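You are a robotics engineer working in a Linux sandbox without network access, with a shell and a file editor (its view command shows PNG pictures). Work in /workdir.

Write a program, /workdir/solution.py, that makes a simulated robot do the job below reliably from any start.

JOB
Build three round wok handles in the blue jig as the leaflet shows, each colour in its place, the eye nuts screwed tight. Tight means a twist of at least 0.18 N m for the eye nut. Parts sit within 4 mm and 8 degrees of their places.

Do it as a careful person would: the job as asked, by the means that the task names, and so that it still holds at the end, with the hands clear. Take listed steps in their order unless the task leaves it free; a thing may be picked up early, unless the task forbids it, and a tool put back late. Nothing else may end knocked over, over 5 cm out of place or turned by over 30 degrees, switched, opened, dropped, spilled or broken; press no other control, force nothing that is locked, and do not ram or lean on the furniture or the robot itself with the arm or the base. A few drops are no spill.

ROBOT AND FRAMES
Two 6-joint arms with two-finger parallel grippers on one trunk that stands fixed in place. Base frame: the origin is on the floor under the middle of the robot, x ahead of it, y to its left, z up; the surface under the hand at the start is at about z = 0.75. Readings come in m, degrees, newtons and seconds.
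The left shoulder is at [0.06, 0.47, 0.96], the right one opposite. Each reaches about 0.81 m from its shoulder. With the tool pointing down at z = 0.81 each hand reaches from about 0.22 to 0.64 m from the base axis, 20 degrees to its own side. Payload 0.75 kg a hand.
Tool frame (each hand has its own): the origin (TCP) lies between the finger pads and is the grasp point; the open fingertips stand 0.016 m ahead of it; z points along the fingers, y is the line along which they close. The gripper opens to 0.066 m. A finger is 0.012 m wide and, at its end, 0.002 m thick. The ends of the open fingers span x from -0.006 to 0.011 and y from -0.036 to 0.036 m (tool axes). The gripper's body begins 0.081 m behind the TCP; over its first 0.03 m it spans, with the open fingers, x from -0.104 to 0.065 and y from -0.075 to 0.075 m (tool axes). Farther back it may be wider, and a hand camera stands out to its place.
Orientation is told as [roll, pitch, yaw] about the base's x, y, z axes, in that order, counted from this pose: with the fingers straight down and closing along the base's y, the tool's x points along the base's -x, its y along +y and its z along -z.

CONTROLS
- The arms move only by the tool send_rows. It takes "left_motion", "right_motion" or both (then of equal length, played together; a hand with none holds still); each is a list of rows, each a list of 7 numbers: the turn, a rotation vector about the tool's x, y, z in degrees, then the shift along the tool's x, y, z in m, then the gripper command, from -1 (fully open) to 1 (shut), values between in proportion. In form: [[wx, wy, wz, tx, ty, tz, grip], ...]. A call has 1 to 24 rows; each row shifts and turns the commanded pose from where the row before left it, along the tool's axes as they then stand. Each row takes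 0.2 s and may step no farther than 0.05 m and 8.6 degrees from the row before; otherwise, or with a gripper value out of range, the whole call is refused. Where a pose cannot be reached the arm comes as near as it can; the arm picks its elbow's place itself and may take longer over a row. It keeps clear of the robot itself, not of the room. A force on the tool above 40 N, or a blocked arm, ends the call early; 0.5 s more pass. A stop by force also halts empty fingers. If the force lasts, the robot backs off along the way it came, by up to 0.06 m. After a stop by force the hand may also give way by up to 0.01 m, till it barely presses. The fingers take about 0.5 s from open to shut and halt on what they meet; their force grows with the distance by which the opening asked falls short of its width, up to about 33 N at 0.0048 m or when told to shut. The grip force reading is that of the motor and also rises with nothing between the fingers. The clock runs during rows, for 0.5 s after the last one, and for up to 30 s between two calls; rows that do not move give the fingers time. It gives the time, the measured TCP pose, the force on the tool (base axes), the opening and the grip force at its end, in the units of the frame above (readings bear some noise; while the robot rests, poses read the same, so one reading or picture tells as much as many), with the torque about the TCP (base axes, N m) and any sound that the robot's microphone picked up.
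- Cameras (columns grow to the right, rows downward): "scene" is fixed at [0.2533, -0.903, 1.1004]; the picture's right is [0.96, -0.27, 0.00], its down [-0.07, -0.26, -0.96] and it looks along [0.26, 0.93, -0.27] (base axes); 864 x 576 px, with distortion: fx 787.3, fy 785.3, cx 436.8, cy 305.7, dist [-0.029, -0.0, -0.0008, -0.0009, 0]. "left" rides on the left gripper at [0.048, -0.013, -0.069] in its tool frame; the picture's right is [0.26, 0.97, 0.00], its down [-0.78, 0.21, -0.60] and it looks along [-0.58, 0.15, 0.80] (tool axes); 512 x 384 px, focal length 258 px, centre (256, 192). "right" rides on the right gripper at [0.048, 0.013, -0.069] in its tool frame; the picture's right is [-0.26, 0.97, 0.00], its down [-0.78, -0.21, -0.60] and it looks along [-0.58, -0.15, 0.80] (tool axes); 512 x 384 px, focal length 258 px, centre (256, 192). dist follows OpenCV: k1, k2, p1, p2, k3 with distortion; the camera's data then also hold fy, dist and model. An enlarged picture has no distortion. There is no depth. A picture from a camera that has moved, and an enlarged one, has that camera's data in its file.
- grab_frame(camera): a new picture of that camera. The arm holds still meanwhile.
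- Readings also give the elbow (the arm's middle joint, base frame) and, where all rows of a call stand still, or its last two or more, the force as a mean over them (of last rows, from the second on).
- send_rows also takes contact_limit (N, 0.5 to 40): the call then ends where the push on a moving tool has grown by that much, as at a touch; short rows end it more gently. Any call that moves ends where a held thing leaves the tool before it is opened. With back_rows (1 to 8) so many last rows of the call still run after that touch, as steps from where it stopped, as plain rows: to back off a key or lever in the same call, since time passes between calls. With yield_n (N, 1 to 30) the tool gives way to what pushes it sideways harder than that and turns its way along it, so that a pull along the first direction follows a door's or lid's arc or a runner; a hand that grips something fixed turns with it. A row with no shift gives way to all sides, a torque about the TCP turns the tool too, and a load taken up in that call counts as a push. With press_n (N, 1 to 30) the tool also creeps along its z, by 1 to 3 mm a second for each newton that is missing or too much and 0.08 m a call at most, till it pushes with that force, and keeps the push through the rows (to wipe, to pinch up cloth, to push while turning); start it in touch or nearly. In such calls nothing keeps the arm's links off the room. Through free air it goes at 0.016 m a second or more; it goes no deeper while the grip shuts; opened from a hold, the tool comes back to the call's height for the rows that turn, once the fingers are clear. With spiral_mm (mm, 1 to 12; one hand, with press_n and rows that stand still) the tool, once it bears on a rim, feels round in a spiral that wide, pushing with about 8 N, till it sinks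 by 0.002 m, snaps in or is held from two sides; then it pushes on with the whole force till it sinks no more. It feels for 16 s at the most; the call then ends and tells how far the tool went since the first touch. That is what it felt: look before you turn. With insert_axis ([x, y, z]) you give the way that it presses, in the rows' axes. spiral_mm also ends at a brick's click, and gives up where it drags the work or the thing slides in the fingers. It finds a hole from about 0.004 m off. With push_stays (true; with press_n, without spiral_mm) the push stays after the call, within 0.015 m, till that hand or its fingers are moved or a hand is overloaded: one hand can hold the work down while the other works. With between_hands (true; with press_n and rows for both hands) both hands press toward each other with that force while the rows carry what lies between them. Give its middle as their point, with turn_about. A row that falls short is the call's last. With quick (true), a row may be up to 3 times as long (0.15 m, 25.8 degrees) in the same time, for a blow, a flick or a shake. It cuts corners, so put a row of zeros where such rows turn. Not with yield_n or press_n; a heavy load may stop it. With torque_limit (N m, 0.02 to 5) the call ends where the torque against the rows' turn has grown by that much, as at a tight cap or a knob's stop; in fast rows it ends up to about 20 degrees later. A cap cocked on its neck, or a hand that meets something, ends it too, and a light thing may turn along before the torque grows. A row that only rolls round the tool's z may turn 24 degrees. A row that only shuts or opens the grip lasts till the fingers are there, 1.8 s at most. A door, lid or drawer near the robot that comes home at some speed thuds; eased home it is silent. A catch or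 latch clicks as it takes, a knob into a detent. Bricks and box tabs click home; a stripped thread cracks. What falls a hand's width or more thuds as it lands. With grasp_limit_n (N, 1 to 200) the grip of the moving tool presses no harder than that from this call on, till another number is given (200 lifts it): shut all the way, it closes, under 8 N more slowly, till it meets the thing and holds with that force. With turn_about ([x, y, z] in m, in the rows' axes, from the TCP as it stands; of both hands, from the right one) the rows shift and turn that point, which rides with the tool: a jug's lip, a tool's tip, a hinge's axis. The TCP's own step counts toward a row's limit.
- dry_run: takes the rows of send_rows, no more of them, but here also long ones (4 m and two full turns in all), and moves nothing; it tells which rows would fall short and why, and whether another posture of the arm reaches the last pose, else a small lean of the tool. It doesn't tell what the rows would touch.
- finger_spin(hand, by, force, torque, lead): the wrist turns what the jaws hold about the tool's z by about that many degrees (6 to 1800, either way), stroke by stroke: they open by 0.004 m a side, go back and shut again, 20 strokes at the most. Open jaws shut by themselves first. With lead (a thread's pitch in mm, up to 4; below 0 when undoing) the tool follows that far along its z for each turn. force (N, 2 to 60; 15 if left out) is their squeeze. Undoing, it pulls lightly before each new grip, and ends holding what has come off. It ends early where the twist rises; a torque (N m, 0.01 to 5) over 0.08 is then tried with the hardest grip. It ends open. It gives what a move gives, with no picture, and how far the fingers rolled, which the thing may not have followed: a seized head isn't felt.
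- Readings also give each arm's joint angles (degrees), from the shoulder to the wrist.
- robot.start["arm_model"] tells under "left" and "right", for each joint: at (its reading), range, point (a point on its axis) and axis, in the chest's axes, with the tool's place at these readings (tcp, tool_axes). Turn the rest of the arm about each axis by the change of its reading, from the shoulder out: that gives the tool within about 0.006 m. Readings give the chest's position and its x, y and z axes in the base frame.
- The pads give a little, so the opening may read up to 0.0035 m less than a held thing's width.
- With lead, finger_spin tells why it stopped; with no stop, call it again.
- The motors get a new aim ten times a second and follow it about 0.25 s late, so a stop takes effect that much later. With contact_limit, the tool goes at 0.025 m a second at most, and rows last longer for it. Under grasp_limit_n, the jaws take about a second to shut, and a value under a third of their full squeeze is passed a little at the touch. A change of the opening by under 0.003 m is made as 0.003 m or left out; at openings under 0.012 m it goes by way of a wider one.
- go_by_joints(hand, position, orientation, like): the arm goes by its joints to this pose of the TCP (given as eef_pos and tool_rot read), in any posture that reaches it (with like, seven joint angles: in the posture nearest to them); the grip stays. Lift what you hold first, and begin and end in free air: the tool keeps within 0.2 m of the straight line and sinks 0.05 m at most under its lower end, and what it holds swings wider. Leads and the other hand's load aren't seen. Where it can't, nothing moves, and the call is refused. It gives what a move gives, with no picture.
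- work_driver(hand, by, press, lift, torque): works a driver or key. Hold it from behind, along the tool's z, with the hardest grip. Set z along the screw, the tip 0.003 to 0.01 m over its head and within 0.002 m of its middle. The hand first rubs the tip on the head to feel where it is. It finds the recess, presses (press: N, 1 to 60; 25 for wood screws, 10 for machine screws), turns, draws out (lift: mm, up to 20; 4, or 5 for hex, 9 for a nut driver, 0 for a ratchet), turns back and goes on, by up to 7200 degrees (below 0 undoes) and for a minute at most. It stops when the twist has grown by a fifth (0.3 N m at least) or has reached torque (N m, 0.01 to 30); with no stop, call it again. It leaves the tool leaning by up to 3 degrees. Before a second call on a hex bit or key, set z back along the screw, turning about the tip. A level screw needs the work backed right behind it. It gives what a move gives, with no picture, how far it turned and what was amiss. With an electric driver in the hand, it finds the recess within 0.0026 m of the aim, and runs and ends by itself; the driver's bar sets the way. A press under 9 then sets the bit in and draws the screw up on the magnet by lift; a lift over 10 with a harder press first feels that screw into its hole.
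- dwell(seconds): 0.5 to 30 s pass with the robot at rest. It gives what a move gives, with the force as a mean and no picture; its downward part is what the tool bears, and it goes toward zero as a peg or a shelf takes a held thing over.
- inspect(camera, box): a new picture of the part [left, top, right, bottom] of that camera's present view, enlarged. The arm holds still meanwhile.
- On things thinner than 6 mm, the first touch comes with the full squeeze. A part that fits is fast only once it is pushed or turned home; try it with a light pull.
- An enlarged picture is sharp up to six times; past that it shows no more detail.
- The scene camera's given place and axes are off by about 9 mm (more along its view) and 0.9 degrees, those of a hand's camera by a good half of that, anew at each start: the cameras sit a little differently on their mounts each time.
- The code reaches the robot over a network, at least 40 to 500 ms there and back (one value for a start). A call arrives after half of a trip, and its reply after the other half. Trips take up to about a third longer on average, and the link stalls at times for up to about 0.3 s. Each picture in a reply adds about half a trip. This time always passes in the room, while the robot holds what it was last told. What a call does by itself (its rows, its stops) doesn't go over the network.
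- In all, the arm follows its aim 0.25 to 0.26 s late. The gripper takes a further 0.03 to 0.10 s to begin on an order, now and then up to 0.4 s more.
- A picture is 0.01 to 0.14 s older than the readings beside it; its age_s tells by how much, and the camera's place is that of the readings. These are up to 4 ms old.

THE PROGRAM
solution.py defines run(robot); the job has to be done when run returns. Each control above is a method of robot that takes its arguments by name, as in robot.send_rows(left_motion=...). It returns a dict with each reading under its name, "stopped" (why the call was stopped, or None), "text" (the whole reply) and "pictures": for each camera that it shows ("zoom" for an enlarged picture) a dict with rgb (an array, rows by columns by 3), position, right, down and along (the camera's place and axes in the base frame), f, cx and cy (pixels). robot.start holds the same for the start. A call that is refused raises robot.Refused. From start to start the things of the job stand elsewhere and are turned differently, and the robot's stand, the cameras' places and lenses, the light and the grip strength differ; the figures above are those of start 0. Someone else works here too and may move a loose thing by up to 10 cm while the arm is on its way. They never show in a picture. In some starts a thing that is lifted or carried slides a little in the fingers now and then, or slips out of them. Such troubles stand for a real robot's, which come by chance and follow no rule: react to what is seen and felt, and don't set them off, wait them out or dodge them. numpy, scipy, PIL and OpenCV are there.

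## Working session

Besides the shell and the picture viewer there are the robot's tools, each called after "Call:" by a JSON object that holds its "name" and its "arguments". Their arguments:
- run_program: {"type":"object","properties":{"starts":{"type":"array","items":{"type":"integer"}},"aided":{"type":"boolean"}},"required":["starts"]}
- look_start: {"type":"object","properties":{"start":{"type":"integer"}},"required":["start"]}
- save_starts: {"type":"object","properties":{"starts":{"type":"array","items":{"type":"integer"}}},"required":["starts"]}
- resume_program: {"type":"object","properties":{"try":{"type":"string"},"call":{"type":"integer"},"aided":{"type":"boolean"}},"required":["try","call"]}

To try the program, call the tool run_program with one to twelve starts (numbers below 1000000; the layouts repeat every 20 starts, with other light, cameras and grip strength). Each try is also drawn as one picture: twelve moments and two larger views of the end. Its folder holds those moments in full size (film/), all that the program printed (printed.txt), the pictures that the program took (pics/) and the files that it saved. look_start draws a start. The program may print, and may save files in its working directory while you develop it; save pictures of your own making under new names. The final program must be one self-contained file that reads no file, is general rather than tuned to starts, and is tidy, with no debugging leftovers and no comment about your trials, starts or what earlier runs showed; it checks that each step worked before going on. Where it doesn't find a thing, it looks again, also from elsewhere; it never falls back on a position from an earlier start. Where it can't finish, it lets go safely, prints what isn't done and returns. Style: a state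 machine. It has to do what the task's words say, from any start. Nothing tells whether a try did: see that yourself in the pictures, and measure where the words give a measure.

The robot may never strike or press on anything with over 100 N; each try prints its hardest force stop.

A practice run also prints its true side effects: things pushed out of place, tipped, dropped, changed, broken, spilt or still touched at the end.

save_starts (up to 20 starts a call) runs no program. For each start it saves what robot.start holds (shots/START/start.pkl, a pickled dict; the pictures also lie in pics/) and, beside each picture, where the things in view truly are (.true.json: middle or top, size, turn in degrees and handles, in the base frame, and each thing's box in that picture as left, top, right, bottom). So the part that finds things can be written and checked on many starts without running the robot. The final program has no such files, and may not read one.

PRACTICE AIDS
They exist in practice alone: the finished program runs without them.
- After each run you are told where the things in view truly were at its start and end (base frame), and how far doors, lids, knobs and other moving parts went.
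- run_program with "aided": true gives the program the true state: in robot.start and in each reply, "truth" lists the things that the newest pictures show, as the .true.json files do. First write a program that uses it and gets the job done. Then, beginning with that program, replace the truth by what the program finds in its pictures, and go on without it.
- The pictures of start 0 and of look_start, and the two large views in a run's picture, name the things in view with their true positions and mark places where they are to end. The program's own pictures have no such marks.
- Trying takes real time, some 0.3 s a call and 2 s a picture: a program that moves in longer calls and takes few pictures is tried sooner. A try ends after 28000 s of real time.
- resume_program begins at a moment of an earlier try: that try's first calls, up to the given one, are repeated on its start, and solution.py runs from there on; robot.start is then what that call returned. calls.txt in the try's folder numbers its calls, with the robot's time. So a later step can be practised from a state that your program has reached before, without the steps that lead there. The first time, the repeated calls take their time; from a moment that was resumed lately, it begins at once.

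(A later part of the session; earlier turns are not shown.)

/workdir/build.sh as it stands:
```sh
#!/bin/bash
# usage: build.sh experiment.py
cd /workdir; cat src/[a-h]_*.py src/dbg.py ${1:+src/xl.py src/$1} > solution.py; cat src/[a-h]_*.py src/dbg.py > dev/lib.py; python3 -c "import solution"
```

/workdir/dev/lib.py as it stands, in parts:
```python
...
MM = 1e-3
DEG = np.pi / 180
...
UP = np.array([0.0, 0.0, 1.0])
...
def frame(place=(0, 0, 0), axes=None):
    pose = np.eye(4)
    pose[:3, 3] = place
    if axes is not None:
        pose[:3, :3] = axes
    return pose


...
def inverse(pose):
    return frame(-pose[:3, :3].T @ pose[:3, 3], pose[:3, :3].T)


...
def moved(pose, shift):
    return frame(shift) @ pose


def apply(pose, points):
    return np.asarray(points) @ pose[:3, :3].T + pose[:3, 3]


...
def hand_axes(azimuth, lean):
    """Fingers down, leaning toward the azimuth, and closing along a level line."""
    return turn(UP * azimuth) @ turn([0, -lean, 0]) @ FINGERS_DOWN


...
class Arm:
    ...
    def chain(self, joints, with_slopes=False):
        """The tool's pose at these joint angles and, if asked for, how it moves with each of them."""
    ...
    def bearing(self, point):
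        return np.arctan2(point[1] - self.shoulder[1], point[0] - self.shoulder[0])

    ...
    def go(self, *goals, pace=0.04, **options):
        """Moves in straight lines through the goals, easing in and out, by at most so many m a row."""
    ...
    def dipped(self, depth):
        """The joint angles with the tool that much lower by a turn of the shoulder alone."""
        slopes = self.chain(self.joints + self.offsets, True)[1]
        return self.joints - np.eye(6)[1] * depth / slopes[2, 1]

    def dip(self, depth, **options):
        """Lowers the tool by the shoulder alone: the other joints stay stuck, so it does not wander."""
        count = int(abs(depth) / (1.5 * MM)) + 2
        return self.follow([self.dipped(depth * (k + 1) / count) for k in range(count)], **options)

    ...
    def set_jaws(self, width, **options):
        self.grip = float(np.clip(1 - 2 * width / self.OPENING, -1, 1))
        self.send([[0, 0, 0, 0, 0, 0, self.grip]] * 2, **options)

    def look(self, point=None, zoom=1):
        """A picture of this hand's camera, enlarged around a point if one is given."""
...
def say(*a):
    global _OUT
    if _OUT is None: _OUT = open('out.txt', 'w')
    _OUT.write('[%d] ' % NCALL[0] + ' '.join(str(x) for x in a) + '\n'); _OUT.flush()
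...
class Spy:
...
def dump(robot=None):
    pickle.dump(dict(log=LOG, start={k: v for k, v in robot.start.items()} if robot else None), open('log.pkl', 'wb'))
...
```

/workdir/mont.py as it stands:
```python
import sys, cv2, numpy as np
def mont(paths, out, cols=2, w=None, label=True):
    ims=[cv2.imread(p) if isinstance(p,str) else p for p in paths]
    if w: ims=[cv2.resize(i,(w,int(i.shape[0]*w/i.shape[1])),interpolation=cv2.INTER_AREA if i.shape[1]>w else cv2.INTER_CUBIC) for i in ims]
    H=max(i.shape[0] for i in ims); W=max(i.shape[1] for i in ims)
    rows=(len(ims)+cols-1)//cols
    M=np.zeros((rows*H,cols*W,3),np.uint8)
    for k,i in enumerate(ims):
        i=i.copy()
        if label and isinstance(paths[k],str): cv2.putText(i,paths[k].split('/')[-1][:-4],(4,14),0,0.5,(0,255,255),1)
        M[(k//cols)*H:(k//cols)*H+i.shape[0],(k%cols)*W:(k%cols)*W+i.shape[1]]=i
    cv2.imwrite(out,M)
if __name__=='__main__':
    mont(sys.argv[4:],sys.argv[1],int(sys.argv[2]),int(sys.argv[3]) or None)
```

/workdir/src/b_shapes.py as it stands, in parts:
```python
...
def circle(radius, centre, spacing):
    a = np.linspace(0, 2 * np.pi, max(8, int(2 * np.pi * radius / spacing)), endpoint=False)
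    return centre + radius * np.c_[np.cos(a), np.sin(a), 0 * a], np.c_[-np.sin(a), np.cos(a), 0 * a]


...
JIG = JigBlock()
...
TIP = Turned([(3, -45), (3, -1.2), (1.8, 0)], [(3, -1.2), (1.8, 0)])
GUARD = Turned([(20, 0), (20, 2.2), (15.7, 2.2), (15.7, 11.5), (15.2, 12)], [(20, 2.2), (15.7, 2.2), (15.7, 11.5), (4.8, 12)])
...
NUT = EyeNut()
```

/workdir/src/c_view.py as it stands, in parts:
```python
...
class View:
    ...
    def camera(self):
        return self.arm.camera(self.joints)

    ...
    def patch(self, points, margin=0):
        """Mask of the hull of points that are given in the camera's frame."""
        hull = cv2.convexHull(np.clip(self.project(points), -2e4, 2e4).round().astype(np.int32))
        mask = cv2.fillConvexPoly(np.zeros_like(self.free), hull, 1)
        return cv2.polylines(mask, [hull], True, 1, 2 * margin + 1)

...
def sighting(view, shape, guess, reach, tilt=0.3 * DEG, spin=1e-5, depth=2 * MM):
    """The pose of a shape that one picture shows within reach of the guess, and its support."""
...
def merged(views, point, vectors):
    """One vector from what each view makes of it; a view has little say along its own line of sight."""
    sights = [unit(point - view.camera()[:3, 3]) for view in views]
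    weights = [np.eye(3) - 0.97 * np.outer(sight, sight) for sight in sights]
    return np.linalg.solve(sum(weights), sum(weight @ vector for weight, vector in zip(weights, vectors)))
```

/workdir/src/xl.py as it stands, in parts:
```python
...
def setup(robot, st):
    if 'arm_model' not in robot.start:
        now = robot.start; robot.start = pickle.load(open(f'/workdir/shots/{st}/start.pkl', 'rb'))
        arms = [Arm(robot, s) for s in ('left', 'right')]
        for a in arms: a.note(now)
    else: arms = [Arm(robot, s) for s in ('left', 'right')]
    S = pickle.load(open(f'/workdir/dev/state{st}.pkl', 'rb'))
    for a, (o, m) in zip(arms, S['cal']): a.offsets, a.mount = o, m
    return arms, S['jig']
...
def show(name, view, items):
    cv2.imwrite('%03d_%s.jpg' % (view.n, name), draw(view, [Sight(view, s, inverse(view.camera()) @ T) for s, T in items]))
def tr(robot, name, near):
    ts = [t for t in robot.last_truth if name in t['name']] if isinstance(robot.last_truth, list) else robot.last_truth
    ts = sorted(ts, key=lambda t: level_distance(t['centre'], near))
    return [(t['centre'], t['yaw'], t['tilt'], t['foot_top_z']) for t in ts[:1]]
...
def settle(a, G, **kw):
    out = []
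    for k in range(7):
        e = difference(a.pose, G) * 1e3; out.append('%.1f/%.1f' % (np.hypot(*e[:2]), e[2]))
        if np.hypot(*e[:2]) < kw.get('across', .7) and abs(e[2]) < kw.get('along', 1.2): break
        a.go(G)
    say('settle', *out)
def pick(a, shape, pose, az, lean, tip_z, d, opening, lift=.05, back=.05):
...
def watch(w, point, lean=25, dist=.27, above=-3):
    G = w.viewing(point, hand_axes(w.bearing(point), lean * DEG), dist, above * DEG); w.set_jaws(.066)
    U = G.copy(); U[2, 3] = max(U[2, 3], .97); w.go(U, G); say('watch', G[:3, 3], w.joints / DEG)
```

```bash
cd /workdir; d=$(ls -d runs/* | tail -1); cat $d/out.txt; python3 mont.py v/a.png 3 640 $d/*.jpg
```

```text
[4] watch [ 0.35 -0.13  0.91] [ 50.12  13.69 103.72  -2.72  47.88   4.89]
[7] look [ 0.75 -0.41  0.38] 0.7274477478116821
[10] settle 2.6/1.0 1.2/-1.0
[11] settle 2.3/-8.2 0.9/-0.8
[14] width 0.005 33.1 pose err [ 0.5  -0.11 -1.05]
[16] in hand [0.82 0.19 0.83] [-0.06  0.1   0.  ] 0.7495730953954979 0.005
[24] settle 1.0/-10.2 0.9/1.7 0.7/-0.3 0.9/-4.9 1.5/-3.2 1.1/-0.9 1.5/-6.0
[27] truth [([0.5, -0.03, 0.87], -90.0, 0, [0.79, 0.95])]
[34] settle 0.9/-7.7 0.8/3.6 1.0/4.4 1.2/-0.3 2.0/-10.5 0.8/3.0 1.8/4.9
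[37] truth [([0.499, -0.028, 0.859], -90.0, 0, [0.78, 0.939])]
[39] dip [-0.88  2.11  1.84] [12.9, -17.2, 1.0] [([0.498, -0.028, 0.856], -90.0, 0, [0.776, 0.936])]
[41] dip [-2.1   1.57  0.27] [10.4, -13.2, 0.3] [([0.497, -0.028, 0.855], -90.0, 0, [0.775, 0.935])]
[43] dip [-2.02  1.41  0.7 ] [-14.9, 17.9, -4.3] [([0.497, -0.028, 0.856], -90.0, 0, [0.776, 0.936])]
[45] dip [-3.19  2.36 -3.45] [9.8, -13.4, 1.9] [([0.497, -0.028, 0.851], -90.0, 1, [0.771, 0.932])]
[47] dip [-5.67  4.51 -7.79] [-9.0, 9.5, -4.2] [([0.496, -0.027, 0.847], -90.0, 3, [0.767, 0.928])]
[49] dip [-5.09  4.58 -9.6 ] [-5.3, 7.1, -1.3] [([0.496, -0.027, 0.845], -90.0, 3, [0.765, 0.926])]
```

View /workdir/v/a.png

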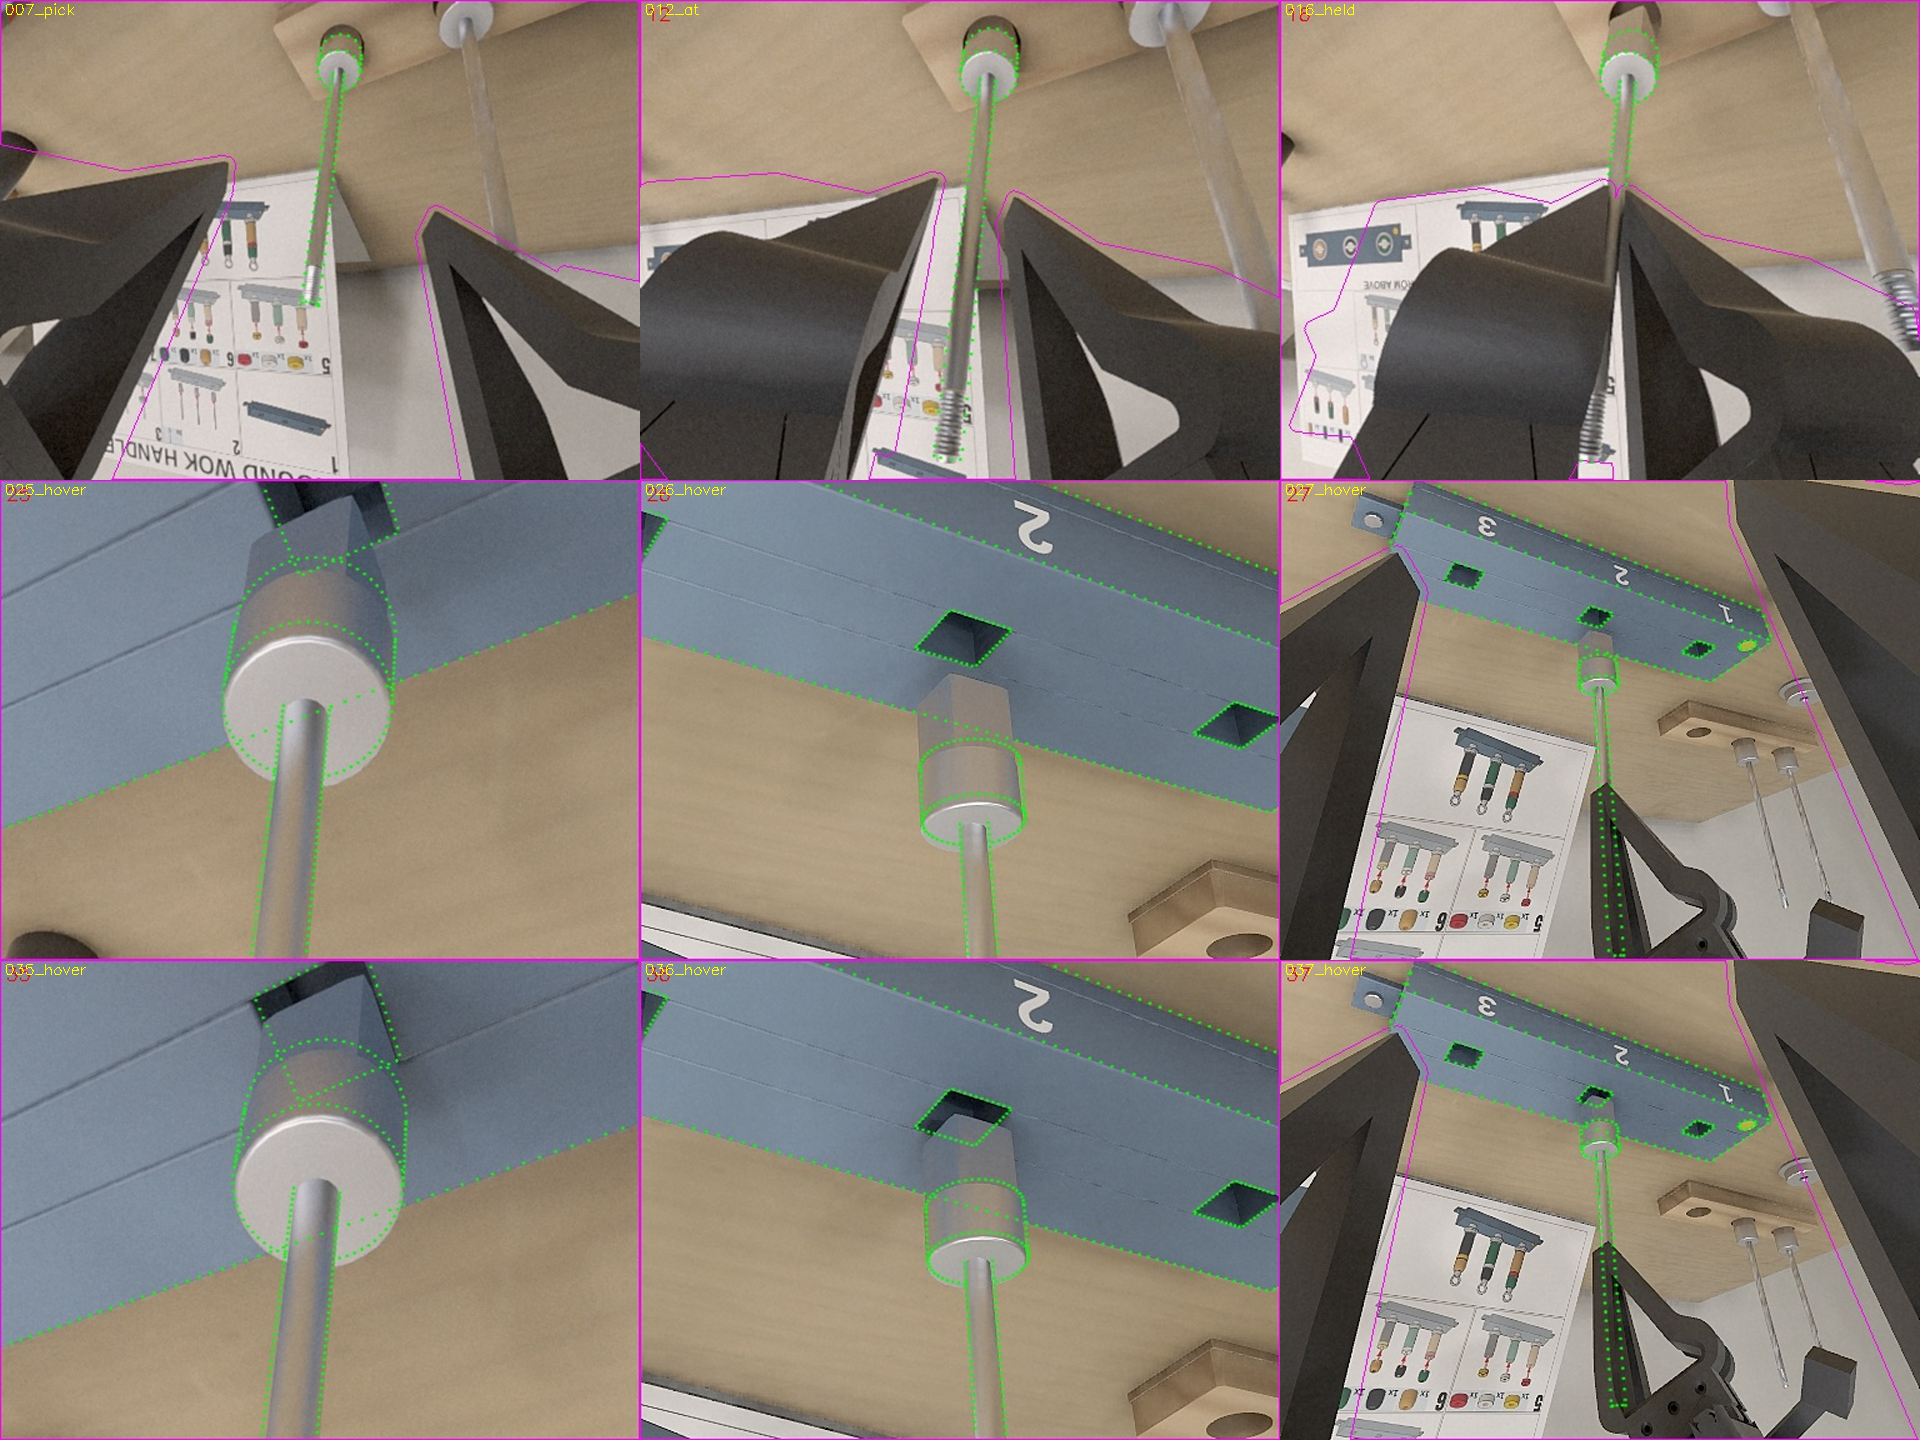

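```bash
cd /workdir; cat >> src/xl.py <<'E'
def measure(a, w, shape, inhand, tip, name='al', length=45):
    """returns offset part foot - tip, tip estimate"""
    vs = [a.look(tip + UP * .005, 2), w.look(tip + UP * .002, 4)]; es = []; tips = []; axs = []; rods = []
    for v in vs:
        own = v.arm is a; guess = a.chain(vs[0].joints + a.offsets) @ inhand
        P, s1 = sighting(v, shape, guess, .003 if own else .005, 2 * DEG, 3 * DEG if shape is NUT else 1e-5)
        free = v.free.copy()
        v.free &= 1 - v.patch(apply(inverse(v.camera()) @ P, np.vstack([circle(r, UP * z, .003)[0] for r, z in shape.profile])), 4)
        Q, s2 = sighting(v, TIP, frame(tip), .005, 1 * DEG); v.free = free
        show(name, v, [(shape, P), (TIP, Q)]); es.append(P[:3, 3] - Q[:3, 3]); tips.append(Q[:3, 3]); axs.append(P[:3, 2]); rods.append(Q[:3, 2])
        say('  view', es[-1] * 1e3, 'part', (P[:3, 3] - guess[:3, 3]) * 1e3, 'tip', (Q[:3, 3] - tip) * 1e3, '%.2f %.2f' % (s1, s2))
    e = merged(vs, tip, es); say('offset', e * 1e3, 'tilt', merged(vs, tip, axs)[:2] / DEG, 'rod', merged(vs, tip, rods)[:2] / DEG)
    return e, merged(vs, tip, tips)
def align(a, w, shape, inhand, tip, aim=(0, 0), gap=.01):
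    for k in range(4):
        e, tip = measure(a, w, shape, inhand, tip)
        drift = a.chain(a.dipped(e[2]) + a.offsets) @ inhand[:, 3] - a.pose @ inhand[:, 3]
        miss = e[:2] + drift[:2] - aim
        if np.hypot(*miss) < .7 * MM and .003 < e[2] < .016: break
        settle(a, moved(a.pose, (*-miss, 0 if abs(e[2] - gap) < .004 else gap - e[2])), across=.5, along=4)
    say('aligned', miss * 1e3, e[2] * 1e3)
    return e, tip
E
cat > src/x4.py <<'E'
def run(robot):
    robot = Spy(robot)
    try: run2(robot)
    finally: dump(robot)
def run2(robot):
    (L, R), jig = setup(robot, 3); L.grip = 1
    mouth = apply(jig, JIG.mouth(1)); tip = mouth + UP * .139
    L.set_jaws(.04); L.go(L.pose @ frame((0, 0, -.05)), moved(L.pose @ frame((0, 0, -.08)), UP * .03))
    watch(R, tip, 28, .24, -6); R.look(); say(tr(robot, 'rod', mouth))
    lean = 32 * DEG; P = (.425, .087, .75)
    inhand = pick(L, GUARD, frame(P), L.bearing(P) + 30 * DEG, lean, .0042 + .0049 * np.sin(lean), .003, .043)
    axes = hand_axes(L.bearing(tip), lean)
    def put(foot): return frame(foot - axes @ inhand[:3, 3], axes)
    L.go(put(tip + (-.07, .07, .03)), put(tip + UP * .015))
    for aim in ((.0035, 0), (0, .0025), (-.0015, -.0005)):
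        e, tip = align(L, R, GUARD, inhand, tip, aim); z0 = (L.pose @ inhand)[2, 3] - e[2]; top = L.pose
        L.dip(e[2] + .008); show('in', R.look(tip, 4), [(TIP, frame(tip))]); depth = z0 - (L.pose @ inhand)[2, 3]
        say('aim', aim, 'depth', depth * 1e3, L.reply['left_wrist_force'], tr(robot, 'guard', mouth), tr(robot, 'rod', mouth))
        if depth > .004: break
        L.dip(-.015)
    L.go(moved(L.pose, -UP * .025), pace=.01); show('in', R.look(tip, 2), [])
    say(L.reply['left_wrist_force'], tr(robot, 'guard', mouth), tr(robot, 'rod', mouth))
    L.set_jaws(.05); say(L.reply['text']); show('in', R.look(), []); say(tr(robot, 'guard', mouth), tr(robot, 'rod', mouth))
    L.go(L.pose @ frame((0, 0, -.06)))
E
./build.sh x4.py; cat > last.sh <<'E'
#!/bin/bash
cd /workdir; d=$(ls -d runs/* | tail -1); echo $d; cat $d/out.txt; tail -5 $d/printed.txt; ls $d/*.jpg >/dev/null 2>&1 && python3 mont.py v/a.png ${1:-4} ${2:-480} $(ls $d/*.jpg | tail -${3:-16})
E
chmod +x last.sh
```

```text
(no output)
```

Call:
{"name": "resume_program", "arguments": {"try": "009_start3", "call": 49, "aided": true}}

```text
start 3: the program crashed; ended at 89 s after 0 calls; force stops 0; side effects: rg rod2 is still touched; picture: runs/010_start3/film.png
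truly, at the start (base frame, m): socket rod middle [0.623, 0.285, 0.834], turned -90.0 degrees; flame guard middle [0.539, 0.294, 0.756], turned -74.0 degrees; beech long grip middle [0.625, -0.273, 0.781], turned -105.0 degrees; red grip band middle [0.337, 0.033, 0.756], turned -119.0 degrees; green grip end middle [0.628, -0.345, 0.765], turned -87.0 degrees; socket rod middle [0.623, 0.225, 0.834], turned -90.0 degrees; flame guard middle [0.534, 0.218, 0.756], turned -93.0 degrees; green long grip middle [0.546, -0.412, 0.781], turned -87.0 degrees; white grip band middle [0.332, 0.273, 0.756], turned -89.0 degrees; black grip end middle [0.557, -0.332, 0.765], turned -85.0 degrees; socket rod middle [0.623, 0.165, 0.834], turned -90.0 degrees; flame guard middle [0.424, 0.089, 0.756], turned -79.0 degrees; black long grip middle [0.593, -0.154, 0.781], turned -112.0 degrees; yellow grip band middle [0.463, 0.193, 0.756], turned -85.0 degrees; beech grip end middle [0.405, -0.252, 0.765], turned -112.0 degrees; eye nut middle [0.326, -0.196, 0.77], turned -68.0 degrees
truly, at the end (base frame, m): socket rod middle [0.623, 0.285, 0.834], turned -90.0 degrees; flame guard middle [0.539, 0.294, 0.756], turned -74.0 degrees; beech long grip middle [0.625, -0.273, 0.781], turned -105.0 degrees; red grip band middle [0.337, 0.033, 0.756], turned -119.0 degrees; green grip end middle [0.628, -0.345, 0.765], turned -87.0 degrees; socket rod middle [0.623, 0.225, 0.834], turned -90.0 degrees; flame guard middle [0.534, 0.218, 0.756], turned -93.0 degrees; green long grip middle [0.546, -0.412, 0.781], turned -87.0 degrees; white grip band middle [0.332, 0.273, 0.756], turned -89.0 degrees; black grip end middle [0.557, -0.332, 0.765], turned -85.0 degrees; socket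 rod middle [0.496, -0.027, 0.845], turned -90.0 degrees; flame guard middle [0.424, 0.089, 0.756], turned -79.0 degrees; black long grip middle [0.593, -0.154, 0.781], turned -112.0 degrees; yellow grip band middle [0.463, 0.193, 0.756], turned -85.0 degrees; beech grip end middle [0.405, -0.252, 0.765], turned -112.0 degrees; eye nut middle [0.326, -0.196, 0.77], turned -68.0 degrees
Traceback (most recent call last):
  File "solution.py", line 783, in run
    try: run2(robot)
         ~~~~^^^^^^^
  File "solution.py", line 786, in run2
    (L, R), jig = setup(robot, 3); L.grip = 1
                  ~~~~~^^^^^^^^^^
  File "solution.py", line 717, in setup
    else: arms = [Arm(robot, s) for s in ('left', 'right')]
                  ~~~^^^^^^^^^^
  File "solution.py", line 428, in __init__
    self.told_mount = inverse(self.rest_pose) @ self.told_camera(robot.start["pictures"][side])
                                                                 ~~~~~~~~~~~~~~~~~~~~~~~^^^^^^
KeyError: 'left'
```

```bash
cd /workdir; ./last.sh
```

```text
runs/010_start3
                  ~~~^^^^^^^^^^
  File "solution.py", line 428, in __init__
    self.told_mount = inverse(self.rest_pose) @ self.told_camera(robot.start["pictures"][side])
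                                                                 ~~~~~~~~~~~~~~~~~~~~~~~^^^^^^
KeyError: 'left'cat: runs/010_start3/out.txt: No such file or directory
```

View /workdir/v/a.png

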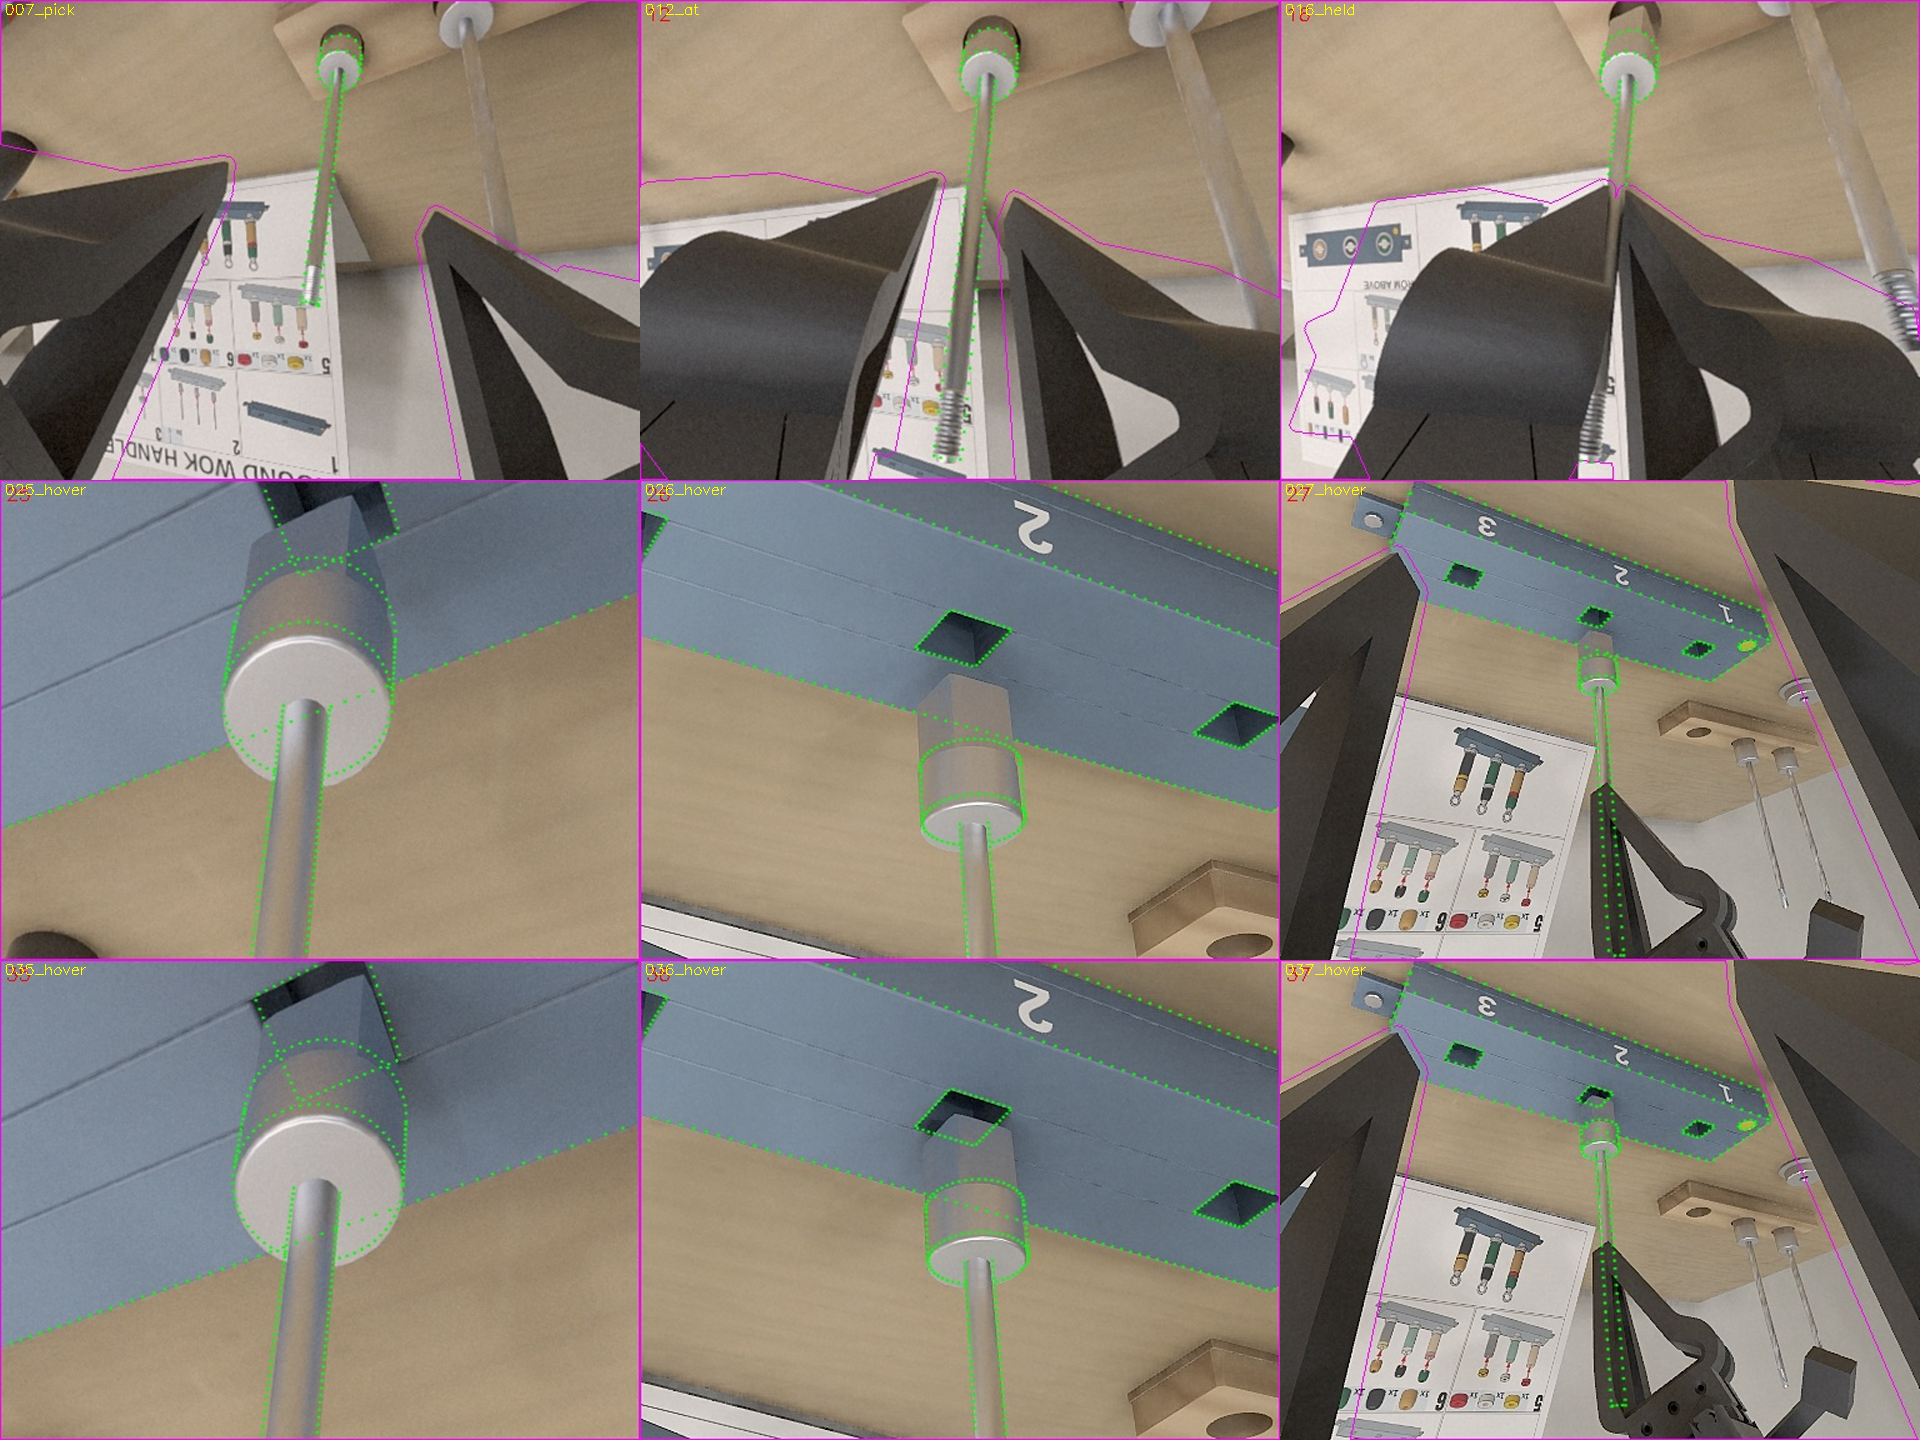

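```bash
cd /workdir; sed -i "s/    if 'arm_model' not in robot.start:/    if robot.start.get('clock', 1) > 0:/; s/        for a in arms: a.note(now)/        for a in arms: a.note(now if 'clock' in now else robot.dwell(seconds=.5))/" src/xl.py; ./build.sh x4.py
```

```text
(no output)
```

Call:
{"name": "resume_program", "arguments": {"try": "009_start3", "call": 48, "aided": true}}

```text
start 3: the program ran to its end; ended at 214 s after 71 calls; force stops 0; side effects: none; picture: runs/011_start3/film.png
truly, at the start (base frame, m): socket rod middle [0.623, 0.285, 0.834], turned -90.0 degrees; flame guard middle [0.539, 0.294, 0.756], turned -74.0 degrees; beech long grip middle [0.625, -0.273, 0.781], turned -105.0 degrees; red grip band middle [0.337, 0.033, 0.756], turned -119.0 degrees; green grip end middle [0.628, -0.345, 0.765], turned -87.0 degrees; socket rod middle [0.623, 0.225, 0.834], turned -90.0 degrees; flame guard middle [0.534, 0.218, 0.756], turned -93.0 degrees; green long grip middle [0.546, -0.412, 0.781], turned -87.0 degrees; white grip band middle [0.332, 0.273, 0.756], turned -89.0 degrees; black grip end middle [0.557, -0.332, 0.765], turned -85.0 degrees; socket rod middle [0.623, 0.165, 0.834], turned -90.0 degrees; flame guard middle [0.424, 0.089, 0.756], turned -79.0 degrees; black long grip middle [0.593, -0.154, 0.781], turned -112.0 degrees; yellow grip band middle [0.463, 0.193, 0.756], turned -85.0 degrees; beech grip end middle [0.405, -0.252, 0.765], turned -112.0 degrees; eye nut middle [0.326, -0.196, 0.77], turned -68.0 degrees
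truly, at the end (base frame, m): socket rod middle [0.623, 0.285, 0.834], turned -90.0 degrees; flame guard middle [0.539, 0.294, 0.756], turned -74.0 degrees; beech long grip middle [0.625, -0.273, 0.781], turned -105.0 degrees; red grip band middle [0.337, 0.033, 0.756], turned -119.0 degrees; green grip end middle [0.628, -0.345, 0.765], turned -87.0 degrees; socket rod middle [0.623, 0.225, 0.834], turned -90.0 degrees; flame guard middle [0.534, 0.218, 0.756], turned -93.0 degrees; green long grip middle [0.546, -0.412, 0.781], turned -87.0 degrees; white grip band middle [0.332, 0.273, 0.756], turned -89.0 degrees; black grip end middle [0.557, -0.332, 0.765], turned -85.0 degrees; socket rod middle [0.498, -0.03, 0.836], turned -90.0 degrees; flame guard middle [0.498, -0.03, 0.797], turned -116.0 degrees; black long grip middle [0.593, -0.154, 0.781], turned -112.0 degrees; yellow grip band middle [0.463, 0.193, 0.756], turned -85.0 degrees; beech grip end middle [0.405, -0.252, 0.765], turned -112.0 degrees; eye nut middle [0.326, -0.196, 0.77], turned -68.0 degrees
```

```bash
cd /workdir; ./last.sh 4 400
```

```text
runs/011_start3
[4] watch [ 0.38 -0.12  0.96] [ 49.31   8.43 103.98  -3.31  39.41   4.37]
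[5] [([0.498, -0.03, 0.836], -90.0, 0, [0.756, 0.916])]
[8] look [ 0.31 -0.43  1.07] 0.7193973470700604
[11] settle 1.9/-2.5 0.8/-0.4
[12] settle 4.9/-7.1 0.4/-0.5
[15] width 0.03 33.3 pose err [-0.44  0.37 -1.04]
[17] in hand [ 0.58 -0.33  0.97] [-0.35  0.88  0.  ] 0.6088194602891601 0.03
[20]   view [ 1.99 -1.68 20.33] part [ 1.08 -1.13  0.18] tip [-0.55  0.02  1.68] 0.66 0.80
[20]   view [ 1.54 -1.23 20.96] part [ 1.22 -0.33 -0.2 ] tip [0.04 0.35 0.67] 0.49 0.80
[20] offset [ 1.48 -1.27 20.94] tilt [-0.53  0.64] rod [-0.15  0.02]
[23] settle 2.8/-10.9 0.3/4.5 0.5/7.2 0.4/2.7
[25]   view [ 4.91 -1.59  6.98] part [ 1.14 -1.17  0.17] tip [-0.77  0.4   0.03] 0.67 0.91
[25]   view [ 4.02 -0.05  4.89] part [ 0.89  0.02 -2.11] tip [-0.13  0.05 -0.16] 0.48 0.90
[25] offset [ 3.97 -0.95  6.21] tilt [-0.16  0.34] rod [-0.21 -0.02]
[27] settle 0.7/0.0 0.8/-3.0 0.1/0.2
[29]   view [ 4.46 -1.09  6.86] part [ 1.1  -1.13  0.19] tip [-0.48  0.35  0.  ] 0.67 0.92
[29]   view [ 3.09 -0.51  5.22] part [ 0.2  -0.99 -1.45] tip [-0.02 -0.09  0.  ] 0.42 0.91
[29] offset [ 3.82 -0.73  6.04] tilt [-0.08  0.12] rod [-0.23 -0.03]
[29] aligned [ 0.07 -0.46] 6.036205872819588
[31] aim (0.0035, 0) depth 0.5190908372390002 [6.0, -7.1, 3.6] [([0.502, -0.029, 0.922], -112.0, 0, [0.915, 0.928])] [([0.498, -0.03, 0.836], -90.0, 0, [0.756, 0.916])]
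[34]   view [ 4.77 -1.51  6.11] part [ 1.12 -1.14  0.16] tip [-0.45  0.38  0.  ] 0.69 0.92
[34]   view [ 4.69 -0.03  6.51] part [ 1.27 -0.32 -0.12] tip [-0.22 -0.29 -0.68] 0.49 0.84
[34] offset [ 3.86 -0.7   6.91] tilt [-0.16  0.47] rod [-0.17 -0.02]
[41] settle 4.6/0.0 1.4/0.6 0.9/-2.3 1.3/-3.1 0.8/-3.0 1.8/-6.7 0.2/4.7
[43]   view [1.1  1.58 5.38] part [ 1.16 -1.19  0.13] tip [-0.75  0.6  -1.09] 0.68 0.90
[43]   view [0.89 2.97 3.89] part [ 1.58 -0.41 -0.27] tip [-0.12 -0.02 -0.  ] 0.49 0.90
[43] offset [0.37 2.09 4.97] tilt [0.05 0.49] rod [-0.25 -0.03]
[43] aligned [ 0.15 -0.17] 4.969791409709063
[45] aim (0, 0.0025) depth -1.8515247927164413 [3.3, -4.8, 4.9] [([0.499, -0.027, 0.922], -112.0, 1, [0.915, 0.928])] [([0.499, -0.03, 0.836], -90.0, 1, [0.756, 0.916])]
[48]   view [0.52 1.16 0.93] part [ 1.12 -1.3   0.15] tip [-0.02  1.19 -0.54] 0.66 0.92
[48]   view [1.22 2.8  0.45] part [ 1.4  -0.55  0.03] tip [-0.44  0.3  -0.19] 0.52 0.92
[48] offset [-0.1   1.73  1.22] tilt [0.12 0.64] rod [-0.27  0.3 ]
[53] settle 2.7/8.8 1.7/-2.3 1.0/1.0 1.1/-2.1 1.2/-2.1 0.3/0.3
[55]   view [-1.11 -0.06  9.69] part [ 1.11 -1.17  0.19] tip [-0.69 -0.93 -0.06] 0.66 0.89
[55]   view [-3.49 -0.02  8.67] part [-0.11 -1.21 -0.68] tip [ 0.48 -1.02  0.09] 0.37 0.90
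[55] offset [-1.92  0.38  9.07] tilt [ 0.82 -0.03] rod [-0.22 -0.02]
[56] settle 1.5/0.0 0.5/-3.2
[58]   view [-0.37 -0.83 13.05] part [ 1.15 -1.21  0.17] tip [-0.04  0.41 -0.03] 0.68 0.82
[58]   view [ 0.01  0.49 14.68] part [ 1.15 -0.81  0.38] tip [-0.41 -0.51 -1.45] 0.48 0.82
[58] offset [-1.2  -0.04 14.62] tilt [-0.08  0.8 ] rod [-0.16  0.04]
[61] settle 1.2/-4.6 1.1/1.1 0.7/1.9 0.3/3.0
[63]   view [ 0.06 -1.44  6.87] part [ 1.16 -1.2   0.16] tip [-0.53  0.31 -0.21] 0.67 0.86
[63]   view [ 0.05 -0.48  6.89] part [ 1.26 -0.58  0.06] tip [-0.42 -0.03 -0.33] 0.53 0.89
[63] offset [-0.51 -0.97  7.25] tilt [-0.    0.53] rod [-0.22 -0.07]
[63] aligned [ 0.67 -0.1 ] 7.2514086956022705
[65] aim (-0.0015, -0.0005) depth -0.9156594860253442 [-6.6, 6.3, 0.4] [([0.498, -0.031, 0.918], -113.0, 1, [0.911, 0.924])] [([0.498, -0.03, 0.836], -90.0, 0, [0.756, 0.916])]
[68] [-12.8, 14.5, -4.4] [([0.499, -0.031, 0.905], -113.0, 1, [0.898, 0.911])] [([0.498, -0.03, 0.836], -90.0, 0, [0.756, 0.916])]
[69] clock: 210.5
left_eef_pos: [0.4929, -0.0345, 0.9201]
left_tool_rot: [4.5, -31.7, -53.0]
left_wrist_force: [-12.7, 14.3, -3.1]
left_mean force: [-12.04, 14.58, -3.75]
left_moment: [-0.16, -0.23, -0.02]
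left_gripper_width: 0.0498
left_grasp_force: 0.0
left_joint angles: [50.3, 47.4, 0.0, 48.4, -3.9, 52.5, 0.0]
left_elbow: [0.227, 0.269, 1.1187]
right_eef_pos: [0.3747, -0.116, 0.9576]
right_tool_rot: [-1.0, -28.4, 47.1]
right_wrist_force: [-0.1, 0.5, -0.4]
right_mean force: [0.12, 0.03, 0.08]
right_moment: [0.0, 0.01, -0.05]
right_gripper_width: 0.066
right_grasp_force: 0.0
right_joint angles: [49.2, 8.2, 0.0, 104.3, -3.2, 39.1, 4.3]
right_elbow: [0.127, -0.3929, 1.2479]
left joints allow a turn about the tool's z of: [170.0, -170.0]
chest position: [0.0, 0.0001, 0.96]
chest axes: [[1.0, 0.0, 0.0], [0.0, 1.0, 0.0], [0.0, 0.0, 1.0]]
heard: thud
[70] [([0.498, -0.03, 0.797], -116.0, 0, [0.791, 0.803])] [([0.498, -0.03, 0.836], -90.0, 0, [0.756, 0.916])]
```

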